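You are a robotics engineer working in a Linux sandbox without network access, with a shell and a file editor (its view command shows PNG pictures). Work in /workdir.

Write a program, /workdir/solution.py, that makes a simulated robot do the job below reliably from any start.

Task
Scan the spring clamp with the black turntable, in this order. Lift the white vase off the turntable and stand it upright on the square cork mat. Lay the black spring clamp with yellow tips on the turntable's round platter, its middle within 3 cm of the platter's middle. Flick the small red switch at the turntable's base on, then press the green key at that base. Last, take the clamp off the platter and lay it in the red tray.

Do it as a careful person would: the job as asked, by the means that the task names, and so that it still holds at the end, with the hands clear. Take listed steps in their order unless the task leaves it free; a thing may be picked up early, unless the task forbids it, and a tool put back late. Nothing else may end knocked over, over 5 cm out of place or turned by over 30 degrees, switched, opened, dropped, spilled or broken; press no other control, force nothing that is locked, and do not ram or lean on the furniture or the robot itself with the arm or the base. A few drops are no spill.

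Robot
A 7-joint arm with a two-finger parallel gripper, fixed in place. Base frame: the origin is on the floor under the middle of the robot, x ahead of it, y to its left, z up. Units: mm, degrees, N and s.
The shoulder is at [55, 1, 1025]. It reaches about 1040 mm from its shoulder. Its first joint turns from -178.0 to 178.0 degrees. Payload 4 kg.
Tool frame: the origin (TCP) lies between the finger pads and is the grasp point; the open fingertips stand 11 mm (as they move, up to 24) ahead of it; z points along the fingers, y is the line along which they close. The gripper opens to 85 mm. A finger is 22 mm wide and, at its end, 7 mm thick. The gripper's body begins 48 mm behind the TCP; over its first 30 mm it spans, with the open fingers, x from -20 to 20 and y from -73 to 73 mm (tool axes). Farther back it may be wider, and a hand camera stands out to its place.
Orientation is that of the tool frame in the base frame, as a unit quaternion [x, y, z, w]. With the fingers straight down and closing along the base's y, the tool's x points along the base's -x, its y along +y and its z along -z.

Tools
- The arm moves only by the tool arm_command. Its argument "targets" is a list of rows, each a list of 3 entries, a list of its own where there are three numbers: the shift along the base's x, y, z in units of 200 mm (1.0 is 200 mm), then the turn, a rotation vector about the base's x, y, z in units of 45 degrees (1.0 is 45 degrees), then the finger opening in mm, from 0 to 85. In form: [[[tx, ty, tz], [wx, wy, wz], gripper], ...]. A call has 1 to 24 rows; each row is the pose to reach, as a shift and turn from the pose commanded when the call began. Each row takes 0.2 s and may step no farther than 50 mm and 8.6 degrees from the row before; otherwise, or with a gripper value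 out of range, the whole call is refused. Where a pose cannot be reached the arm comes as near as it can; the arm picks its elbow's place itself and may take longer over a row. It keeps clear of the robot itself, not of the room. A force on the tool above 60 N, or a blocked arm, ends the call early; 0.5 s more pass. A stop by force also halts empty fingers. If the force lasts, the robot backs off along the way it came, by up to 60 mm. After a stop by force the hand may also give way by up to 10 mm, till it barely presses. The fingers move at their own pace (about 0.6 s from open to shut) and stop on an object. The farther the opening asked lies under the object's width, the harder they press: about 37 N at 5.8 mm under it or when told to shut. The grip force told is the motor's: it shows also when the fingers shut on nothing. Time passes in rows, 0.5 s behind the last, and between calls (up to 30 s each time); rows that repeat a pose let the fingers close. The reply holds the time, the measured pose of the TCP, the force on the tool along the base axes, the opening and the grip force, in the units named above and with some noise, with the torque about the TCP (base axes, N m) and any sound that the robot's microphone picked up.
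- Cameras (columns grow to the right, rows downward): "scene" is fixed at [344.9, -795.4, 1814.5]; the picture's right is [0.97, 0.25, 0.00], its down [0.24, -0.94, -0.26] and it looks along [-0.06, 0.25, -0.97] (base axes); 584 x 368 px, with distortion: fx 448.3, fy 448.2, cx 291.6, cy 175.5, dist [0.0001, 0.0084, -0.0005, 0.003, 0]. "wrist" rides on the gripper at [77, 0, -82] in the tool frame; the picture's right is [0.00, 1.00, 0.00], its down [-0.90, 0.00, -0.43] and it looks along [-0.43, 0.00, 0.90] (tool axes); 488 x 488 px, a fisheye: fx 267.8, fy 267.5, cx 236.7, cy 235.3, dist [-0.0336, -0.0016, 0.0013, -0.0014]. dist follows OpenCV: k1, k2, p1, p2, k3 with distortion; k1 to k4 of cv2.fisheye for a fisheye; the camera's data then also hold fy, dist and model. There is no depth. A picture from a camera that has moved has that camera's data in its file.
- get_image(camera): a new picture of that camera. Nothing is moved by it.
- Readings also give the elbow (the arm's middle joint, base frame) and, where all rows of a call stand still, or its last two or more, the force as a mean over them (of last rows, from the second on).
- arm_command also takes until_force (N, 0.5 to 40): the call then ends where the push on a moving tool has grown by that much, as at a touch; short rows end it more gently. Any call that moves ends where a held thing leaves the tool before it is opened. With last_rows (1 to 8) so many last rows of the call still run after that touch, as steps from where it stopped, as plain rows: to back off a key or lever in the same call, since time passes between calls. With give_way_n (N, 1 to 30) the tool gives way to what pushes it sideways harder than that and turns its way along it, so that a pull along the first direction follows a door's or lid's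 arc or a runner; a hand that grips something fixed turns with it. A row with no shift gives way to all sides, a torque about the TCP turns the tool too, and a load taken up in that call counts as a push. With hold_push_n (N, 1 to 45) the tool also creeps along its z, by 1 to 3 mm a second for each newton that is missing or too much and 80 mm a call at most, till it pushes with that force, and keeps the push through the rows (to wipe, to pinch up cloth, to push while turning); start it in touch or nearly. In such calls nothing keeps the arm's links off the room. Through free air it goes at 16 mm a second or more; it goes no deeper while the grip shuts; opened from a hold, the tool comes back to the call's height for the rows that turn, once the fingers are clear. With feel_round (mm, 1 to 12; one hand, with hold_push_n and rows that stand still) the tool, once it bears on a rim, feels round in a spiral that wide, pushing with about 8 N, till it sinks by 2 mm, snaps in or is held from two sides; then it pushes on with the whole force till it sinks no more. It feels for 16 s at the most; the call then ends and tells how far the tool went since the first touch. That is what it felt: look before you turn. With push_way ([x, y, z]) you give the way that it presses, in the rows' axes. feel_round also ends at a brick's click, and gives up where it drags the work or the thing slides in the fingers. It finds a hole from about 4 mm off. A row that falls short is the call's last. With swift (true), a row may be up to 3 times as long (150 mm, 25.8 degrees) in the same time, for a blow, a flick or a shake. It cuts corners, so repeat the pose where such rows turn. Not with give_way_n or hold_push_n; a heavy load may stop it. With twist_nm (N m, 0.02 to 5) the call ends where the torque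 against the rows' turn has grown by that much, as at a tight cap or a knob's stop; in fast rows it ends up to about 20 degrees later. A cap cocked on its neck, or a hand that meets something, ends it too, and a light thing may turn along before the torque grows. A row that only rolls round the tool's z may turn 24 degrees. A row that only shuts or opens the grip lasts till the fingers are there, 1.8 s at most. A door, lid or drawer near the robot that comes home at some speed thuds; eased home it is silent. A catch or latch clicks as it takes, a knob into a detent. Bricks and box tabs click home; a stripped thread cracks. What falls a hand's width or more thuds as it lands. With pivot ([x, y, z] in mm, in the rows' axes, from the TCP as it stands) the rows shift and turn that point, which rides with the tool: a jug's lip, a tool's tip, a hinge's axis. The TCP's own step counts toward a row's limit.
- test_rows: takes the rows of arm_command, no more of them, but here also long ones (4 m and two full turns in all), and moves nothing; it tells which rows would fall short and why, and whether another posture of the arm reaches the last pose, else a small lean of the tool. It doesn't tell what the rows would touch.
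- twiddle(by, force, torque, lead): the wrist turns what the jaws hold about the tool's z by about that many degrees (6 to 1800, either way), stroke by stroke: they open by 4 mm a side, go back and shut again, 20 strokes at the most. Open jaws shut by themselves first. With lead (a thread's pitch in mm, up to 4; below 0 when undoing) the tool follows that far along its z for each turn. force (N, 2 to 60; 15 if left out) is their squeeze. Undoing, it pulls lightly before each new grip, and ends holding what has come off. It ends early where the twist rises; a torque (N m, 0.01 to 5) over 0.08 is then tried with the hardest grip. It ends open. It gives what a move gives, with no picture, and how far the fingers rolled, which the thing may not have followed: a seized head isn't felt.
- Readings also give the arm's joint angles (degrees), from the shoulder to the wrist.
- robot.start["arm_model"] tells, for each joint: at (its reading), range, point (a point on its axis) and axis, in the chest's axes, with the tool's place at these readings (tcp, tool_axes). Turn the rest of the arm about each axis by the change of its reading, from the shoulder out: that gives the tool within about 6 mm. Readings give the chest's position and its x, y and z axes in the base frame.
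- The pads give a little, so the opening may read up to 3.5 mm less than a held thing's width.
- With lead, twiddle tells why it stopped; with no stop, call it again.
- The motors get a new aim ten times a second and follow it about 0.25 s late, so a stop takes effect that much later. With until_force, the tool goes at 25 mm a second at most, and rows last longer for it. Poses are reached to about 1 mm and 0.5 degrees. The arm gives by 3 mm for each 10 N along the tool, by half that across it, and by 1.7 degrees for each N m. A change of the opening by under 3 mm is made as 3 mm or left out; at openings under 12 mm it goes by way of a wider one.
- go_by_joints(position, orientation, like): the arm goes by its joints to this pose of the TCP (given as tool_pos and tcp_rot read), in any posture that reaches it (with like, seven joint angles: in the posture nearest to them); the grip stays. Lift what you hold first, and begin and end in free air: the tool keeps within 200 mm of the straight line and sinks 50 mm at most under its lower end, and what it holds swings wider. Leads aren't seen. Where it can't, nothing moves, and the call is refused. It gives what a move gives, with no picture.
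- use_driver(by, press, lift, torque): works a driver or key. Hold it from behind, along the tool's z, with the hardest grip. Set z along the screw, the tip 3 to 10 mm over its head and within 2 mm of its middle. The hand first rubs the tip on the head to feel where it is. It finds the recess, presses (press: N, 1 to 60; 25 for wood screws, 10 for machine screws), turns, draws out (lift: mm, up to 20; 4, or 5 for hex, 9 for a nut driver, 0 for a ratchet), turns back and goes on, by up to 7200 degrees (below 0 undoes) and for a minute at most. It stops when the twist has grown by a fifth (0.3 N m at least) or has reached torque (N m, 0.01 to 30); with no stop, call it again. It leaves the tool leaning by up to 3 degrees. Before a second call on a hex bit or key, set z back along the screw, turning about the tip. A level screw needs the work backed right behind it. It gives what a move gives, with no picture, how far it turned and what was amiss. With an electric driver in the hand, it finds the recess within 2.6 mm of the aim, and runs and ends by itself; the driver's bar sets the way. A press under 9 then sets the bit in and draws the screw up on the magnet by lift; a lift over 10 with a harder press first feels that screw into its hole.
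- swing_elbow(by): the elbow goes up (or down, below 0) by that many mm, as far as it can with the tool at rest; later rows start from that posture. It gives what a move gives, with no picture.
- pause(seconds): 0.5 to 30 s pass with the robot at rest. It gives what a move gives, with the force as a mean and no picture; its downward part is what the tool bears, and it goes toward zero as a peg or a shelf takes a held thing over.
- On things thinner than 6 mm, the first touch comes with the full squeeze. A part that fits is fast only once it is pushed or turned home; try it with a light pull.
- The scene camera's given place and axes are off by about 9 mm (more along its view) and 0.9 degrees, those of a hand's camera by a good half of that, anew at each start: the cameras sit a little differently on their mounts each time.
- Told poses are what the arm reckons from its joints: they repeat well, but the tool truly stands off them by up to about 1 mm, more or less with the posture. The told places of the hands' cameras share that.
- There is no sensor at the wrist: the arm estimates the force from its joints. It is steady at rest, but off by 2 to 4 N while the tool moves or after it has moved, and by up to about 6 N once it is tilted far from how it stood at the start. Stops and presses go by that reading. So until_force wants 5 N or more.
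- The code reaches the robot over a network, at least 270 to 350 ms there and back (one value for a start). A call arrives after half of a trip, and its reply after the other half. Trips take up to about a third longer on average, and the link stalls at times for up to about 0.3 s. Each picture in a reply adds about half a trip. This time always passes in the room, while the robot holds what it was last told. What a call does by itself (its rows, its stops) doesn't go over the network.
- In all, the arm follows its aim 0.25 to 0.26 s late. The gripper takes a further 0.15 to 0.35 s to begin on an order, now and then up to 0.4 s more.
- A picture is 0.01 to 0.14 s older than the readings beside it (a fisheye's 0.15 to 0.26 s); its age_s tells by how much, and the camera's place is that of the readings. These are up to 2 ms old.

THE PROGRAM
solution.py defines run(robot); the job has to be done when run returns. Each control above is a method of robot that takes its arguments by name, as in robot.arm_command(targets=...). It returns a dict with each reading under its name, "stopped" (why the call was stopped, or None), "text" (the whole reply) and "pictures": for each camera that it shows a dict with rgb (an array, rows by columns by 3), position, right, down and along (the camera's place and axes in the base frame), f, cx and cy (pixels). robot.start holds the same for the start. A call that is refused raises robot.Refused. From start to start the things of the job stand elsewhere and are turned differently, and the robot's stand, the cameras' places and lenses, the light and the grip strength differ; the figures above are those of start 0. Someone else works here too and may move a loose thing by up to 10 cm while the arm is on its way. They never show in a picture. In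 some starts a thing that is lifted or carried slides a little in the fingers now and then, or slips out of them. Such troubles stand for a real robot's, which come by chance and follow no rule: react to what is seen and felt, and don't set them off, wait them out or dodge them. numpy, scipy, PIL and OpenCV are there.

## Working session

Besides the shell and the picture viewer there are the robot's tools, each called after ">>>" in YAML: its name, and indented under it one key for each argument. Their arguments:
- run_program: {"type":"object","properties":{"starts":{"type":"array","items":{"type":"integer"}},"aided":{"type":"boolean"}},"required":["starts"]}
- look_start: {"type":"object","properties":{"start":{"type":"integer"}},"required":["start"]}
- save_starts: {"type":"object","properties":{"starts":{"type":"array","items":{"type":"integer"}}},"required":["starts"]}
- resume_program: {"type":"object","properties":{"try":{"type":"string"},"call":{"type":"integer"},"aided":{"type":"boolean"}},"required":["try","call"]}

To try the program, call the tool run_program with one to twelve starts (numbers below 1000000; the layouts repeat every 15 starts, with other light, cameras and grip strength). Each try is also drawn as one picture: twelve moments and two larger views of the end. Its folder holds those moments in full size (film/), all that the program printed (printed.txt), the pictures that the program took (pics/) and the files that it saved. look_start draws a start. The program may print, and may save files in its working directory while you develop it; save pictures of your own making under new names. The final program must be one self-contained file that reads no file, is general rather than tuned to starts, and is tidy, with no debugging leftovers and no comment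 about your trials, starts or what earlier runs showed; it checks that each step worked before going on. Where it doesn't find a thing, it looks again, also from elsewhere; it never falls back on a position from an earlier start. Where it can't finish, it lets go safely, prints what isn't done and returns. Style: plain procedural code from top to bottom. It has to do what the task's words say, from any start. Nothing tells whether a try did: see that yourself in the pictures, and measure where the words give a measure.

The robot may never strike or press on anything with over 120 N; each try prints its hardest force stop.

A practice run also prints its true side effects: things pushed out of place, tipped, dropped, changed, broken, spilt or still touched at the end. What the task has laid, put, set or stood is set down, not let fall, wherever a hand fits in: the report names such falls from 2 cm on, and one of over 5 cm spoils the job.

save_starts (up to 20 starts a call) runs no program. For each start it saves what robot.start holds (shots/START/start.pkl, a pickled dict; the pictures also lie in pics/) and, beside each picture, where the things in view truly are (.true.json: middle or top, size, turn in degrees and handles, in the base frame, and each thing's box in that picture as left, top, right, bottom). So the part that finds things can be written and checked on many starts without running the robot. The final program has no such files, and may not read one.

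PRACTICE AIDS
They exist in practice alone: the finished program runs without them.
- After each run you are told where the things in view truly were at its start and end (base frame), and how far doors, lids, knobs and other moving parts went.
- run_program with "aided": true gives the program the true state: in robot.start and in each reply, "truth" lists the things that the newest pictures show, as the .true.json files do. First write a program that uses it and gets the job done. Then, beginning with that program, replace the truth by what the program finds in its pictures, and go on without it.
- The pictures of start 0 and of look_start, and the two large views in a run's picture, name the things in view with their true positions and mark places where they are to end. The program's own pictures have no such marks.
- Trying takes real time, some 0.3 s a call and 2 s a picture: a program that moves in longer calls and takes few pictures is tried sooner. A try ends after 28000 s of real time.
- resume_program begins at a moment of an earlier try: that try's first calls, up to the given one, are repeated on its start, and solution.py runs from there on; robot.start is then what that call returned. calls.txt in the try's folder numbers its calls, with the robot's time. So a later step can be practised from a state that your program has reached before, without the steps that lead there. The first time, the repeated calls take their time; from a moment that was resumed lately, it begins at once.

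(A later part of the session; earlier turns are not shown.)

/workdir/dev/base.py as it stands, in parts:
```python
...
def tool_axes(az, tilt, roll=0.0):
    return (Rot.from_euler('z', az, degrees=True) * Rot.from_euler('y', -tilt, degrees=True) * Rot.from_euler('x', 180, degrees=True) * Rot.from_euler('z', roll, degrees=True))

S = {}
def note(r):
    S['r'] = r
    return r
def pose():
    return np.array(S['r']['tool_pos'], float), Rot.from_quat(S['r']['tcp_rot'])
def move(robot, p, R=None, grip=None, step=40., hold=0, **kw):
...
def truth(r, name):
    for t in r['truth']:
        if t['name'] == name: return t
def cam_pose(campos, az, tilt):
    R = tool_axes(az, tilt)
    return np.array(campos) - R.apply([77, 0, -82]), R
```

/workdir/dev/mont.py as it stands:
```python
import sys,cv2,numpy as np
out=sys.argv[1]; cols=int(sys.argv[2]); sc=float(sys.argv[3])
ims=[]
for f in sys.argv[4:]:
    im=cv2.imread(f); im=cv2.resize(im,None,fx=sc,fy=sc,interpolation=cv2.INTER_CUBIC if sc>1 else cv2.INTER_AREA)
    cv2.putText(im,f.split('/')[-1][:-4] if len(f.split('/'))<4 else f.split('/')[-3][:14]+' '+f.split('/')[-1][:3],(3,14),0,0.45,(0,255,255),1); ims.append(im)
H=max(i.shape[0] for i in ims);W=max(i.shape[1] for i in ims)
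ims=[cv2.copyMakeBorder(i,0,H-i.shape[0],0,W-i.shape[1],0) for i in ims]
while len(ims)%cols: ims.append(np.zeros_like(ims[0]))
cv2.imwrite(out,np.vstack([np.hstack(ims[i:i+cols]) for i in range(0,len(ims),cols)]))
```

```bash
cd /workdir; grep -v "^$" runs/003_start4/printed.txt | sed -e "s/'name'.*'centre'/c/" -e "s/'size': [^]]*]//" -e "s/'moves.*'now'/now/" -e 's/ q \[[^]]*\]//' | cut -c1-170 | grep -v -E "^(time|tcp_rot|elbow|joint|chest|tool_pos)" | head -90; ls runs/003_start4/pics/*png | wc -l
```

```text
move [ 480  300 1000] -> [ 480.   301.  1000.4] ang 0.1 F [-0.6, 3.7, 0.6] w 85.2 0.0 None t 4.5 []
move [504.  415.2 847. ] -> [503.8 414.3 846.8] ang 0.2 F [-2.5, 7.5, -1.7] w 85.2 0.0 None t 8.3 []
move [549.4 457.6 937.9] -> [548.9 458.  938.2] ang 0.4 F [-0.3, 4.3, -0.9] w 85.2 0.0 None t 11.8 []
move [595.9 501.1 874.2] -> [596.6 501.2 873.5] ang 0.3 F [-1.3, 3.6, -1.1] w 85.2 0.1 None t 14.7 []
move [595.9 501.1 874.2] -> [596.3 500.8 874.8] ang 0.3 F [-2.1, 4.8, -1.2] w 52.1 33.5 None t 17.3 []
wrist_force: [-2.1, 4.8, -1.2]
mean force: [-2.05, 4.67, -1.21]
ft_torque: [-0.25, -0.29, -0.47]
width: 52.1
finger_force: 33.5
move [595.9 501.1 899.2] -> [595.9 501.  898.7] ang 0.3 F [-2.2, 4.1, -2.9] w 52.1 33.4 None t 20.0 []
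{c: [599.0, 504.0, 861.0], , 'yaw': 22.0, 'tilt': 0, 'foot_top_z': [810.0, 911.0]}
move [502.  162.  899.2] -> [501.3 161.7 899.5] ang 0.2 F [-1.0, 4.0, -3.5] w 52.1 33.0 None t 24.8 []
{c: [504.0, 164.0, 861.0], , 'yaw': 24.0, 'tilt': 0, 'foot_top_z': [811.0, 911.0]}
move [502.  162.  829.2] -> [502.4 162.6 828.8] ang 0.6 F [0.3, 4.7, -3.2] w 52.1 33.6 None t 27.7 []
{c: [505.0, 165.0, 790.0], , 'yaw': 25.0, 'tilt': 0, 'foot_top_z': [740.0, 840.0]}
creep [ -0.  -0. -20.] [501.8, 162.3, 818.9] [-0.7, 4.8, -0.2] 52.1 stopped in row 12: the force on the tool changed by as much as was asked; the commanded pose now lies 
[-0.8, 4.7, 0.1] [501.8, 162.2, 818.9] [502.01807109 161.98203711 817.24264069]
move [501.8 162.2 818.9] -> [501.8 162.2 819. ] ang 0.0 F [-0.6, 4.6, 0.0] w 70.3 0.1 None t 35.4 []
move [457.3 116.7 880.9] -> [458.2 117.  880.6] ang 0.2 F [-0.3, 2.6, -0.2] w 70.3 0.1 None t 37.7 []
{c: [505.0, 164.0, 780.0], , 'yaw': 25.0, 'tilt': 0, 'foot_top_z': [730.0, 830.0]}
move [458.2 117.  940.6] -> [458.  116.4 940.4] ang 0.3 F [-1.6, 3.6, -1.5] w 70.3 0.0 None t 39.6 []
move [540.  322.  946.5] -> [539.2 321.9 946.8] ang 0.4 F [-0.8, 1.7, 0.7] w 70.3 0.2 None t 43.8 []
move [545.  322.  824.4] -> [545.4 323.2 824.4] ang 0.5 F [-0.3, 2.6, -0.8] w 70.3 0.0 None t 46.6 []
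move [590.  322.  746.5] -> [590.2 321.7 746.6] ang 0.2 F [-1.2, 2.8, 0.1] w 70.3 0.1 None t 49.7 []
move [590.  322.  746.5] -> [590.1 322.1 746.9] ang 0.3 F [-1.7, 3.0, 2.0] w 59.5 33.9 None t 52.3 []
move [590.  322.  846.5] -> [590.5 321.6 846.1] ang 0.3 F [-1.2, 3.0, -1.3] w 59.5 33.9 None t 55.5 []
{c: [588.0, 344.0, 832.0], , 'yaw': 1.0, 'tilt': 2, 'foot_top_z': [819.0, 845.0], 'handles': [[552.0, 321.0, 831.0]]}
move [577.1 515.8 846.5] -> [577.2 515.5 847. ] ang 0.3 F [-1.7, 2.9, -1.6] w 59.5 33.8 None t 58.9 []
move [577.1 515.8 823.5] -> [576.4 516.2 822.8] ang 0.4 F [-1.3, 2.6, -1.8] w 59.5 33.6 None t 61.4 []
creep [ -0.  -0. -18.] [576.4, 516.5, 814.1] [-1.7, 1.7, 1.4] 59.5 stopped in row 11: the force on the tool changed by as much as was asked; the commanded pose now lies o
[-1.4, 1.9, 0.8] [576.0, 515.6, 814.4] [577.11192332 515.82620716 813.5       ]
move [576.  515.6 814.4] -> [576.1 515.5 814.5] ang 0.5 F [-1.9, 2.0, 0.6] w 70.1 0.0 None t 68.9 []
move [545.6 483.7 891.4] -> [545.8 484.6 891.3] ang 0.4 F [-1.0, 3.3, -1.5] w 70.1 0.1 None t 71.2 []
{c: [559.0, 529.0, 799.0], , 'yaw': 47.0, 'tilt': 2, 'foot_top_z': [786.0, 813.0], 'handles': [[549.0, 488.0, 798.0]]}
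move [384.9 608.  874. ] -> [385.2 607.1 873.9] ang 0.5 F [-0.6, 4.3, 1.3] w 36.0 0.0 None t 74.2 []
move [384.9 608.  784. ] -> [384.7 608.5 783.8] ang 0.1 F [-0.9, 4.8, -0.2] w 36.0 0.0 None t 76.1 []
move [420.3 608.  748.7] -> [420.3 607.9 749. ] ang 0.1 F [-1.2, 3.9, -0.5] w 36.0 0.0 None t 79.3 []
move [420.3 608.  748.7] -> [420.6 606.6 749. ] ang 0.1 F [-2.2, 1.0, -0.5] w 13.9 34.1 None t 82.0 []
creep [0. 0. 2.] [420.6, 606.6, 749.0] [-1.4, 1.6, -1.9] 13.9 None 83.8 []
0.1
creep [0. 0. 2.] [420.6, 606.6, 749.1] [0.0, 1.8, -6.8] 13.9 None 85.7 []
0.3
creep [0. 0. 2.] [420.9, 607.0, 750.0] [-0.5, 1.9, -11.1] 13.9 None 87.5 []
-0.0
creep [0. 0. 2.] [421.6, 607.8, 753.1] [0.3, 2.3, -11.2] 13.9 None 89.3 []
-0.0
creep [0. 0. 2.] [421.9, 607.9, 755.0] [0.6, 3.0, -11.3] 13.9 None 91.2 []
-0.0
creep [0. 0. 2.] [421.5, 607.1, 757.0] [0.8, 3.5, -10.3] 13.9 None 93.1 []
-0.0
creep [0. 0. 2.] [421.8, 607.4, 758.7] [1.9, 2.8, -10.8] 13.9 None 94.9 []
-0.0
creep [0. 0. 2.] [422.0, 607.4, 760.9] [2.9, 2.0, -11.2] 13.9 None 96.7 []
0.0
creep [0. 0. 2.] [422.3, 607.2, 763.0] [3.7, 1.7, -11.2] 13.9 None 98.5 []
-0.0
creep [0. 0. 2.] [422.6, 607.3, 765.0] [3.7, 2.0, -11.4] 13.9 None 100.3 []
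0.0
move [422.6 607.3 765. ] -> [422.7 607.1 764.9] ang 0.3 F [-1.7, 3.6, 0.6] w 36.5 0.0 None t 103.7 []
move [384.9 608.  784. ] -> [382.3 608.6 787.6] ang 0.5 F [-1.2, 4.7, -0.9] w 36.5 0.1 None t 105.4 []
{c: [438.0, 609.0, 742.0], 'handles': [[431.0, 609.0, 738.0]], now: 1.0, 'shut_open': [0.0, 50.0]}
move [385.3 435.  777.2] -> [385.1 435.  777.2] ang 0.5 F [-1.8, 3.3, -0.4] w 0.0 27.1 None t 108.2 []
move [410.3 435.  757.2] -> [410.9 435.1 756.7] ang 0.3 F [-1.6, 4.5, -0.6] w 0.0 27.7 None t 110.8 []
creep [1.5 0.  0. ] [412.3, 435.8, 756.8] [-1.7, 4.0, -0.5] 0.0 None 112.7 []
-0.0 {c: [570.0, 520.0, 782.0], now: 1.9, 'shut_open': [0.0, 360.0]}
creep [1.5 0.  0. ] [413.5, 434.9, 756.7] [-1.4, 4.1, 0.0] 0.0 None 114.6 []
-0.0 {c: [570.0, 520.0, 782.0], now: 1.9, 'shut_open': [0.0, 360.0]}
creep [1.5 0.  0. ] [415.1, 435.4, 756.9] [-1.3, 4.3, 0.3] 0.0 None 116.4 []
-0.0 {c: [570.0, 520.0, 782.0], now: 1.9, 'shut_open': [0.0, 360.0]}
creep [1.5 0.  0. ] [416.1, 435.6, 756.9] [-3.0, 3.7, 0.1] 0.0 None 118.2 []
0.9 {c: [570.0, 520.0, 782.0], now: 1.9, 'shut_open': [0.0, 360.0]}
creep [1.5 0.  0. ] [417.7, 435.5, 757.0] [-3.9, 3.9, -0.1] 0.0 None 120.1 ['heard: click']
2.2 {c: [570.0, 520.0, 782.0], now: 1.9, 'shut_open': [0.0, 360.0]}
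creep [1.5 0.  0. ] [418.5, 435.6, 756.9] [-5.0, 3.4, -0.1] 0.0 None 121.9 []
3.1 {c: [570.0, 520.0, 782.0], now: 1.9, 'shut_open': [0.0, 360.0]}
creep [1.5 0.  0. ] [419.3, 435.9, 757.0] [-5.6, 3.3, -0.4] 0.0 None 123.8 []
4.0 {c: [570.0, 520.0, 782.0], now: 1.9, 'shut_open': [0.0, 360.0]}
creep [1.5 0.  0. ] [419.5, 435.9, 757.1] [-9.1, 2.1, 0.5] 0.0 None 125.6 []
4.0 {c: [570.0, 520.0, 782.0], now: 1.9, 'shut_open': [0.0, 360.0]}
creep [1.5 0.  0. ] [419.5, 435.9, 757.1] [-10.4, 2.4, 0.6] 0.0 None 127.4 []
4.0 {c: [570.0, 520.0, 782.0], now: 1.9, 'shut_open': [0.0, 360.0]}
creep [1.5 0.  0. ] [419.6, 435.9, 757.1] [-12.7, 1.4, 1.3] 0.0 None 129.3 []
4.0 {c: [570.0, 520.0, 782.0], now: 1.9, 'shut_open': [0.0, 360.0]}
move [385.3 435.  757.2] -> [391.6 434.4 757.1] ang 0.6 F [-0.8, 3.6, 0.5] w 0.0 27.3 None t 131.3 []
move [552.  501.7 927.5] -> [552.3 501.7 928.5] ang 0.1 F [0.4, 2.3, -1.3] w 0.0 26.9 None t 134.2 []
136.6 1.9 {c: [561.0, 530.0, 799.0], , 'yaw': 47.0, 'tilt': 2, 'foot_top_z': [786.0, 813.0], 'handles': [[552.0, 489.0, 798.0]]}
139.6 1.9 {c: [561.0, 530.0, 799.0], , 'yaw': 47.0, 'tilt': 2, 'foot_top_z': [786.0, 813.0], 'handles': [[552.0, 489.0, 798.0]]}
142.6 1.9 {c: [561.0, 530.0, 799.0], , 'yaw': 47.0, 'tilt': 2, 'foot_top_z': [786.0, 813.0], 'handles': [[552.0, 489.0, 798.0]]}
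145.5 1.9 {c: [561.0, 530.0, 799.0], , 'yaw': 47.0, 'tilt': 2, 'foot_top_z': [786.0, 813.0], 'handles': [[552.0, 489.0, 798.0]]}
54
```

```bash
cd /workdir; python3 dev/mont.py /tmp/a.png 5 0.62 $(ls runs/003_start4/pics/*wrist.png | head -21 | tail -20)
```

```text
(no output)
```

View /tmp/a.png

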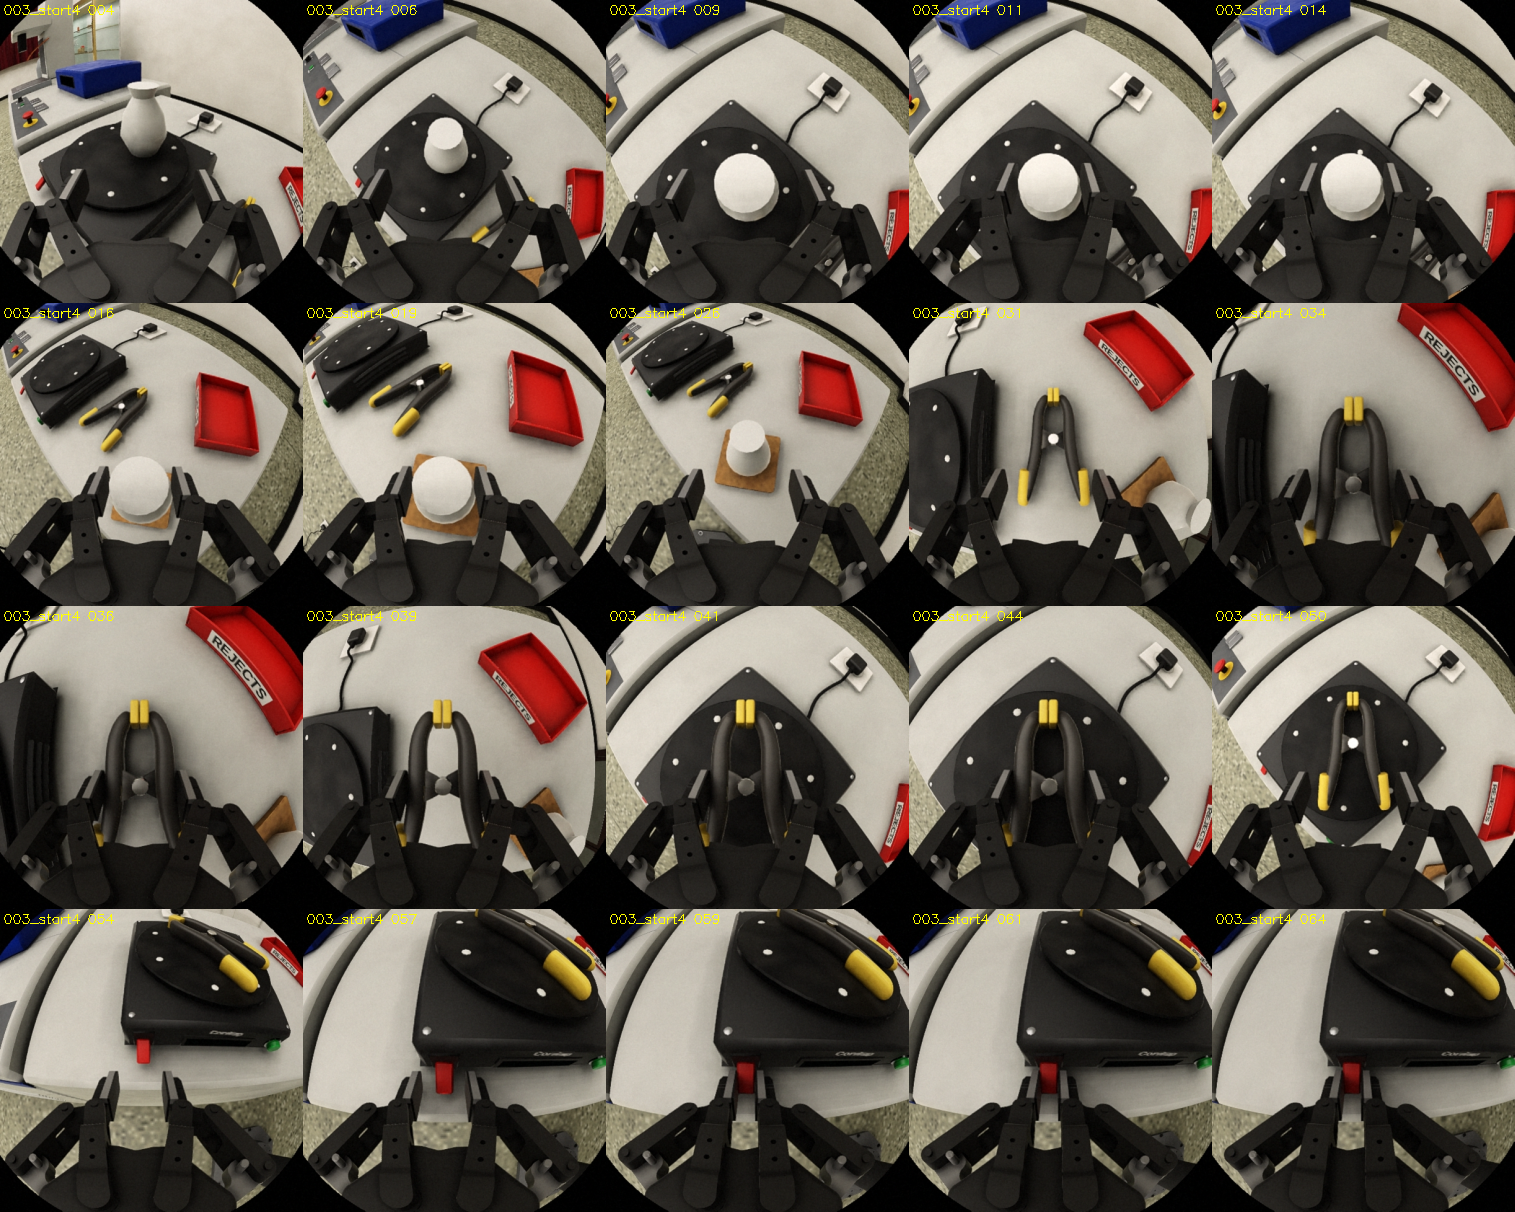

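```bash
cd /workdir; grep "stopped in" runs/003_start4/printed.txt | head -2; awk '$2>68 && $2<77' runs/003_start4/calls.txt
cat > dev/x.py <<'E'
def u(a): return np.array([np.cos(np.radians(a)), np.sin(np.radians(a)), 0])
Z=np.array([0,0,1.])
def creep(robot, d, st, **kw):
    d=np.array(d,float); n=int(np.ceil(np.linalg.norm(d)/st))
    r=note(robot.arm_command(targets=[[list(d*(i/n)/200),[0,0,0],S['grip']] for i in range(1,n+1)],**kw))
    print('creep',d.round(1),r['tool_pos'],r['wrist_force'],r['width'],r['stopped'],r['time'], r.get('heard'))
    return r
def pic(robot,c='wrist'):
    r=robot.get_image(camera=c); return r
E
cat dev/base.py dev/x.py > solution.py; cat >> solution.py <<'E'
def run(robot):
    note(robot.pause(seconds=0.5)); S['grip'] = 85
    P=np.array([570,520,787.]); inw=0; az=45
    f=u(inw); l=u(inw+90); piv=P-f*120+l*88; piv[2]=747
    R=tool_axes(inw,55,90); z=R.apply([0,0,1]); y=R.apply([0,1,0]); y*=np.sign(y[2])
    corner=piv-f*18; corner[2]=728
    G=corner-z*11+y*42.5
    move(robot,G-z*50+Z*90,tool_axes(inw,45))
    move(robot,G-z*50+Z*90,R)
    move(robot,G-z*50,R,hold=2); pic(robot)
    move(robot,G-f*15+Z*4,R,step=8,hold=2); pic(robot)
    creep(robot,-Z*10,1,until_force=6); r=note(robot.pause(seconds=0.5)); print('touch',r['tool_pos'],G,r['wrist_force'])
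    move(robot,G-f*15,R,step=8,hold=2); pic(robot)
    move(robot,G,R,step=4,hold=2); pic(robot)
    for i in range(10):
        r=creep(robot,Z*3,1.0); 
        r=pic(robot); print(truth(r,'scanner turntable power switch')['now'])
        if abs(S['r']['wrist_force'][2])>7: break
    move(robot,pose()[0]-f*20-Z*3,R,step=5,hold=2); r=pic(robot); print(truth(r,'scanner turntable power switch'))
    move(robot,G-z*50,R,hold=2); r=pic(robot); print(truth(r,'scanner turntable power switch'))
    move(robot,G-z*80+Z*40,R)
    R=tool_axes(inw,50); z=R.apply([0,0,1]); x=R.apply([1,0,0])
    move(robot,G-z*80+Z*40,R,hold=2); pic(robot)
    key=P-f*130-l*85; key[2]=748
    G=key-z*24-x*11
    move(robot,G-f*30+Z*20,R,grip=0,hold=2); pic(robot)
    move(robot,G-f*5,R,step=10,hold=2); pic(robot)
    r=creep(robot,f*15,1.0,until_force=9); print(r['text'])
    move(robot,G-f*30,R,hold=2); r=pic(robot); print(truth(r,'scanner turntable platter'))
    move(robot,*cam_pose(P+Z*250,az,30))
    for i in range(12):
        r=robot.pause(seconds=0.5); t=r['time']; h=r.get('heard'); r=pic(robot); print(t,h,truth(r,'scanner turntable platter')['now'],truth(r,'spring clamp')['centre'],truth(r,'spring clamp')['yaw'])
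E
```

```text
creep [ -0.  -0. -20.] [501.8, 162.3, 818.9] [-0.7, 4.8, -0.2] 52.1 stopped in row 12: the force on the tool changed by as much as was asked; the commanded pose now lies on the row's line, as far along as the tool got 31.6 []
creep [ -0.  -0. -18.] [576.4, 516.5, 814.1] [-1.7, 1.7, 1.4] 59.5 stopped in row 11: the force on the tool changed by as much as was asked; the commanded pose now lies on the row's line, as far along as the tool got 65.1 []
37 68.9 s arm_command
38 71.2 s arm_command
39 71.6 s get_image
40 74.2 s arm_command
41 76.1 s arm_command
42 76.5 s get_image
```

>>> resume_program:
  try: "003_start4"
  call: 39
  aided: true

```text
start 4: the program ran to its end; ended at 163 s after 70 calls; force stops 0; side effects: none; picture: runs/004_start4/film.png
truly, at the start (base frame, mm): plaster vase model middle [599.0, 504.0, 837.0], turned 22.0 degrees; cork box liner middle [505.0, 165.0, 725.0], turned -144.0 degrees; spring clamp middle [588.0, 343.0, 732.0], turned 0.0 degrees; scanner platter top [570.0, 520.0, 787.0], turned -90.0 degrees; scanner turntable power switch middle [437.0, 608.0, 742.0], turned to -0.0 degrees (shut 0.0, open 50.0); scanner turntable scan key middle [444.0, 435.0, 748.0], slid to -0.0 (shut 0.0, open 4.0); reject tray middle [758.0, 160.0, 737.0], turned -145.0 degrees; scanner turntable platter middle [570.0, 520.0, 782.0], turned to 0.0 degrees (shut 0.0, open 360.0); scanner turntable middle [570.0, 520.0, 747.0], turned -90.0 degrees
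truly, at the end (base frame, mm): plaster vase model middle [505.0, 164.0, 780.0], turned 25.0 degrees; cork box liner middle [505.0, 165.0, 725.0], turned -144.0 degrees; spring clamp middle [559.0, 529.0, 799.0], turned 47.0 degrees; scanner platter top [570.0, 520.0, 787.0], turned -88.0 degrees; scanner turntable power switch middle [437.0, 608.0, 753.0], turned to 50.0 degrees (shut 0.0, open 50.0); reject tray middle [758.0, 160.0, 737.0], turned -145.0 degrees; scanner turntable platter middle [570.0, 520.0, 782.0], turned to 1.9 degrees (shut 0.0, open 360.0); scanner turntable middle [570.0, 520.0, 747.0], turned -90.0 degrees; scanner turntable cord middle [775.0, 523.0, 730.0]; scanner turntable plug middle [880.0, 520.0, 732.0], turned -90.0 degrees; laser welder emergency stop middle [480.0, 900.0, 774.0], slid to 0.0 (shut 0.0, open 8.0)
truly, parts that move: scanner turntable power switch turns from 0 (shut) to 50 (open) degrees: -0 at the start, -0 to 50 on the way, 50 at the end; scanner turntable scan key slides from 0 (shut) to 4 (open) mm: -0 at the start, -0 to 2.8 on the way, -0 at the end; scanner turntable platter turns from 0 (shut) to 360 (open) degrees: 0 at the start, -0.2 to 1.9 on the way, 1.9 at the end; laser welder emergency stop slides from 0 (shut) to 8 (open) mm: 0 at the start, 0 to 0 on the way, 0 at the end
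': [0.0, 1.0, 0.0], 'pivot': [450.0, 608.0, 747.0], 'now': 50.0, 'shut_open': [0.0, 50.0]}
move [381.8 608.  855. ] -> [385.6 608.7 846.5] ang 0.3 F [-1.2, 3.8, -0.4] w 85.2 0.0 q [108.2, 73.3, 59.5, 69.4, -1.3, 44.7, -174.5] None t 119.0 []
move [386.1 608.  860.5] -> [386.5 607.5 860.7] ang 0.3 F [-1.0, 4.1, 0.0] w 85.2 0.1 q [99.0, 62.8, 38.6, 68.3, 21.0, 48.2, -95.2] None t 122.7 []
move [384.5 435.  775. ] -> [384.5 434.3 774.8] ang 0.2 F [-0.6, 4.5, -2.0] w 0.0 26.9 q [108.9, 64.5, 47.4, 108.0, 34.5, 15.0, -119.0] None t 126.0 []
move [409.5 435.  755. ] -> [409.1 435.3 754.6] ang 0.2 F [-1.5, 4.7, 0.7] w 0.0 27.7 q [105.9, 68.0, 47.8, 106.2, 34.3, 11.9, -119.0] None t 128.7 []
creep [15.  0.  0.] [417.6, 436.0, 755.1] [-4.2, 3.0, 1.3] 0.0 stopped in row 15: the force on the tool changed by as much as was asked; the commanded pose now lies on the row's line, as far along as the tool got 133.4 click
time: 133.4
tool_pos: [417.6, 436.0, 755.1]
tcp_rot: [0.907, 0.001, 0.421, 0.003]
wrist_force: [-4.2, 3.0, 1.3]
ft_torque: [-0.24, -0.21, -0.21]
width: 0.0
finger_force: 23.6
joint angles: [104.3, 67.5, 47.3, 105.4, 34.5, 12.0, -117.7]
elbow: [-29.0, 379.9, 1181.0]
joints allow a turn about the tool's z of: [90.0, -330.0]
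chest position: [0.0, -0.1, 1024.9]
chest axes: [[1.0, 0.0, 0.0001], [0.0, 1.0, 0.0], [-0.0001, 0.0, 1.0]]
heard: click
stopped in row 15: the force on the tool changed by as much as was asked; the commanded pose now lies on the row's line, as far along as the tool got
move [384.5 435.  755. ] -> [386.4 434.4 754.7] ang 0.1 F [-1.2, 4.2, 0.2] w 0.0 26.7 q [107.7, 66.6, 45.6, 107.4, 40.2, 14.2, -126.0] None t 135.4 []
{'name': 'scanner turntable platter', 'centre': [570.0, 520.0, 782.0], 'moves': 'turns', 'axis': [0.0, 0.0, 1.0], 'pivot': [570.0, 520.0, 780.0], 'now': 1.9, 'shut_open': [0.0, 360.0]}
move [551.8 501.8 927.5] -> [551.  501.9 927.9] ang 0.6 F [0.2, 1.3, 0.9] w 0.0 27.3 q [24.1, 47.1, -41.2, 77.1, 48.3, 40.6, -33.4] None t 139.0 []
140.3 None 1.9 [559.0, 529.0, 799.0] 47.0
142.3 None 1.9 [559.0, 529.0, 799.0] 47.0
144.2 None 1.9 [559.0, 529.0, 799.0] 47.0
146.2 None 1.9 [559.0, 529.0, 799.0] 47.0
148.1 None 1.9 [559.0, 529.0, 799.0] 47.0
150.1 None 1.9 [559.0, 529.0, 799.0] 47.0
152.1 None 1.9 [559.0, 529.0, 799.0] 47.0
154.0 None 1.9 [559.0, 529.0, 799.0] 47.0
156.0 None 1.9 [559.0, 529.0, 799.0] 47.0
157.9 None 1.9 [559.0, 529.0, 799.0] 47.0
159.9 None 1.9 [559.0, 529.0, 799.0] 47.0
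161.8 None 1.9 [559.0, 529.0, 799.0] 47.0
```

```bash
cd /workdir; grep -v "^$" runs/004_start4/printed.txt | sed -e "s/'name'.*'centre'/c/" -e "s/'size': [^]]*]//" -e "s/'moves.*'now'/now/"  | cut -c1-190 | head -32; F=($(ls runs/004_start4/pics/*wrist.png)); echo ${#F[@]}; echo ${F[@]} | sed 's/runs.004_start4.pics.//g; s/_wrist.png//g'
```

```text
move [406.4 608.  887.8] -> [406.9 607.6 888.7] ang 0.5 F [-1.2, 5.2, -0.1] w 85.2 0.0 q [99.9, 63.8, 52.7, 64.7, -2.4, 50.5, -74.7] None t 75.5 []
move [406.4 608.  887.8] -> [405.5 608.2 886.8] ang 0.4 F [-0.9, 5.3, -0.8] w 85.2 0.1 q [108.4, 72.8, 67.4, 69.0, -10.9, 45.9, -164.6] None t 79.2 []
move [406.4 608.  797.8] -> [406.8 607.5 797.9] ang 0.3 F [-0.5, 5.4, -0.6] w 85.2 0.1 q [108.3, 82.8, 69.0, 68.2, -19.2, 43.0, -165.6] None t 81.1 []
move [432.4 608.  773.1] -> [432.3 608.4 772.9] ang 0.2 F [-1.9, 5.0, -0.6] w 85.2 0.1 q [105.8, 86.9, 71.1, 66.1, -24.2, 41.8, -163.9] None t 84.0 []
creep [ -0.  -0. -10.] [432.0, 608.3, 764.6] [-2.1, 4.0, 1.6] 85.2 None 87.5 None
touch [431.8, 608.3, 764.3] [447.36632606 608.         769.12330268] [-2.3, 4.2, 1.6]
move [432.4 608.  769.1] -> [433.2 608.1 767.7] ang 0.2 F [-1.6, 4.8, -0.7] w 85.2 0.1 q [105.7, 87.4, 71.0, 66.0, -24.3, 41.6, -164.2] None t 90.3 []
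move [447.4 608.  769.1] -> [447.9 608.1 769. ] ang 0.3 F [-0.9, 4.3, -0.3] w 85.2 0.0 q [103.8, 87.1, 70.8, 64.7, -24.1, 41.6, -163.1] None t 93.0 []
creep [0. 0. 3.] [446.8, 608.1, 771.1] [-2.5, 4.6, -4.5] 85.2 None 95.0 None
4.5
creep [0. 0. 3.] [445.5, 608.4, 773.9] [-5.3, 3.2, -4.9] 85.2 None 97.0 None
11.3
creep [0. 0. 3.] [444.7, 608.5, 776.8] [-6.0, 2.9, -4.1] 85.2 None 99.1 None
18.1
creep [0. 0. 3.] [447.0, 609.1, 781.8] [-1.7, 6.1, -0.8] 85.2 None 101.3 click
50.0
creep [0. 0. 3.] [447.2, 608.3, 784.7] [-1.7, 6.0, 0.8] 85.2 None 103.3 None
50.0
creep [0. 0. 3.] [447.2, 608.6, 787.1] [-1.6, 5.8, 0.1] 85.2 None 105.3 None
50.0
creep [0. 0. 3.] [447.2, 608.3, 790.2] [-1.2, 5.3, 0.0] 85.2 None 107.3 None
50.0
creep [0. 0. 3.] [446.9, 608.1, 790.6] [-2.0, 5.5, -6.2] 85.2 None 109.4 None
50.0
creep [0. 0. 3.] [447.4, 608.5, 793.8] [-3.5, 5.0, -8.4] 85.2 None 111.4 None
50.0
move [427.4 608.5 790.8] -> [427.4 608.1 793. ] ang 0.3 F [-1.3, 4.4, -1.3] w 85.2 0.0 q [106.3, 84.5, 71.3, 67.0, -23.7, 42.7, -162.5] None t 114.2 []
{c: [437.0, 608.0, 753.0], 'handles': [[430.0, 608.0, 757.0]], now: 50.0, 'shut_open': [0.0, 50.0]}
move [406.4 608.  797.8] -> [405.7 607.8 798.5] ang 0.2 F [-1.6, 5.3, 0.7] w 85.2 0.0 q [108.1, 81.9, 67.1, 68.4, -16.1, 42.5, -167.7] None t 116.7 []
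{c: [437.0, 608.0, 753.0], 'handles': [[430.0, 608.0, 757.0]], now: 50.0, 'shut_open': [0.0, 50.0]}
move [381.8 608.  855. ] -> [385.6 608.7 846.5] ang 0.3 F [-1.2, 3.8, -0.4] w 85.2 0.0 q [108.2, 73.3, 59.5, 69.4, -1.3, 44.7, -174.5] None t 119.0 []
move [386.1 608.  860.5] -> [386.5 607.5 860.7] ang 0.3 F [-1.0, 4.1, 0.0] w 85.2 0.1 q [99.0, 62.8, 38.6, 68.3, 21.0, 48.2, -95.2] None t 122.7 []
32
051 058 060 066 068 070 073 075 078 080 082 085 087 089 092 094 098 100 102 106 109 112 114 116 118 121 123 125 127 130 132 134
```

```bash
cd /workdir; D=runs/004_start4/pics; python3 dev/mont.py /tmp/a.png 3 0.9 $(for i in 051 066 073 094 098 109; do echo $D/${i}_wrist.png; done)
```

```text
(no output)
```

View /tmp/a.png

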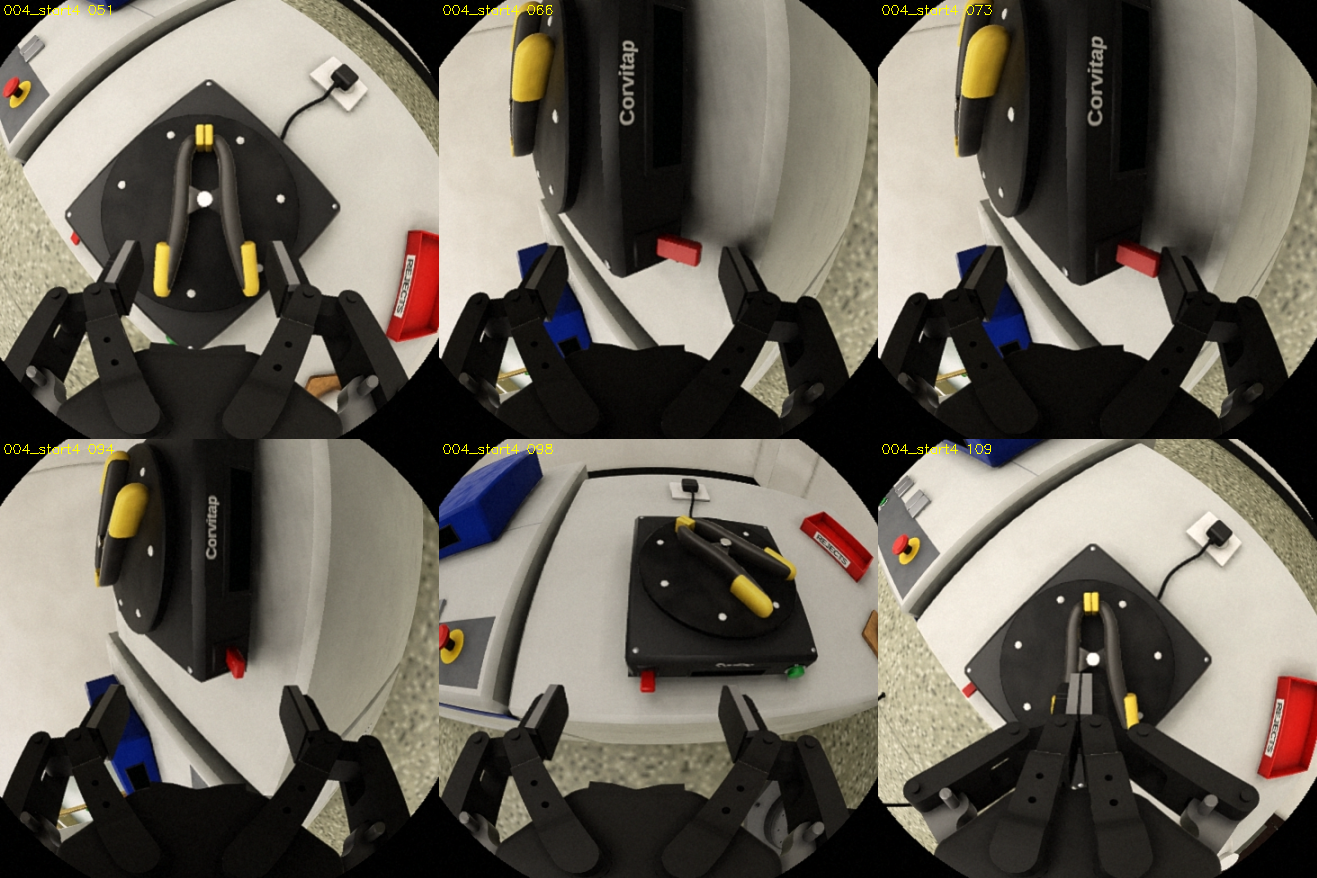

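```bash
cd /workdir; awk '$2>122 && $2<134' runs/004_start4/calls.txt
cat dev/base.py dev/x.py > solution.py; cat >> solution.py <<'E'
def run(robot):
    note(robot.pause(seconds=0.5)); S['grip'] = 0
    P=np.array([570,520,787.]); inw=0; az=45
    f=u(inw); l=u(inw+90)
    R=tool_axes(inw,50); z=R.apply([0,0,1]); x=R.apply([1,0,0])
    key=P-f*130-l*85; key[2]=748
    G=key-z*24-x*11
    move(robot,G-f*5,R,step=10,hold=2)
    move(robot,G+f*9,R,step=2,hold=3); print(S['r'].get('heard'))
    r=pic(robot); print(truth(r,'scanner turntable scan key')['now'],truth(r,'scanner turntable platter')['now'])
    creep(robot,-f*30,8)
    r=pic(robot); print(truth(r,'scanner turntable platter')['now'])
    for i in range(5):
        r=robot.pause(seconds=3); t=r['time']; h=r.get('heard'); r=pic(robot); print(t,h,truth(r,'scanner turntable platter')['now'])
    pic(robot,'scene')
E
```

```text
76 122.7 s arm_command
77 123.0 s get_image
78 126.0 s arm_command
79 126.3 s get_image
80 128.7 s arm_command
81 129.0 s get_image
82 133.4 s arm_command
```

>>> resume_program:
  try: "004_start4"
  call: 79
  aided: true

```text
start 4: the program ran to its end; ended at 159 s after 17 calls; force stops 0; side effects: none; picture: runs/005_start4/film.png
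truly, at the start (base frame, mm): plaster vase model middle [599.0, 504.0, 837.0], turned 22.0 degrees; cork box liner middle [505.0, 165.0, 725.0], turned -144.0 degrees; spring clamp middle [588.0, 343.0, 732.0], turned 0.0 degrees; scanner platter top [570.0, 520.0, 787.0], turned -90.0 degrees; scanner turntable power switch middle [437.0, 608.0, 742.0], turned to -0.0 degrees (shut 0.0, open 50.0); scanner turntable scan key middle [444.0, 435.0, 748.0], slid to -0.0 (shut 0.0, open 4.0); reject tray middle [758.0, 160.0, 737.0], turned -145.0 degrees; scanner turntable platter middle [570.0, 520.0, 782.0], turned to 0.0 degrees (shut 0.0, open 360.0); scanner turntable middle [570.0, 520.0, 747.0], turned -90.0 degrees
truly, at the end (base frame, mm): plaster vase model middle [505.0, 164.0, 780.0], turned 25.0 degrees; cork box liner middle [505.0, 165.0, 725.0], turned -144.0 degrees; spring clamp middle [559.0, 529.0, 799.0], turned 47.0 degrees; scanner platter top [570.0, 520.0, 787.0], turned -88.0 degrees; scanner turntable power switch middle [437.0, 608.0, 753.0], turned to 50.0 degrees (shut 0.0, open 50.0); scanner turntable scan key middle [444.0, 435.0, 748.0], slid to -0.0 (shut 0.0, open 4.0); reject tray middle [758.0, 160.0, 737.0], turned -145.0 degrees; scanner turntable middle [570.0, 520.0, 747.0], turned -90.0 degrees; scanner turntable platter middle [570.0, 520.0, 782.0], turned to 1.9 degrees (shut 0.0, open 360.0); scanner turntable cord middle [775.0, 523.0, 730.0]
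truly, parts that move: scanner turntable power switch turns from 0 (shut) to 50 (open) degrees: -0 at the start, -0 to 50 on the way, 50 at the end; scanner turntable scan key slides from 0 (shut) to 4 (open) mm: -0 at the start, -0 to 4 on the way, -0 at the end; scanner turntable platter turns from 0 (shut) to 360 (open) degrees: 0 at the start, 0 to 1.9 on the way, 1.9 at the end; laser welder emergency stop slides from 0 (shut) to 8 (open) mm: 0 at the start, 0 to 0 on the way, 0 at the end
move [409.5 435.  755. ] -> [408.9 435.2 754.6] ang 0.2 F [-2.1, 3.7, 0.3] w 0.0 27.2 q [105.9, 68.0, 47.8, 106.2, 34.3, 11.9, -119.1] None t 130.1 []
move [423.5 435.  755. ] -> [419.  435.7 755.3] ang 0.7 F [-10.6, 2.5, 1.8] w 0.0 23.8 q [103.7, 67.1, 47.0, 105.5, 34.7, 11.7, -117.4] None t 133.2 []
click
4.0 1.9
creep [-30.  -0.  -0.] [394.1, 434.4, 755.4] [-0.9, 3.7, 0.4] 0.0 None 135.4 None
1.9
140.0 None 1.9
144.4 None 1.9
148.9 None 1.9
153.3 None 1.9
157.7 None 1.9
```

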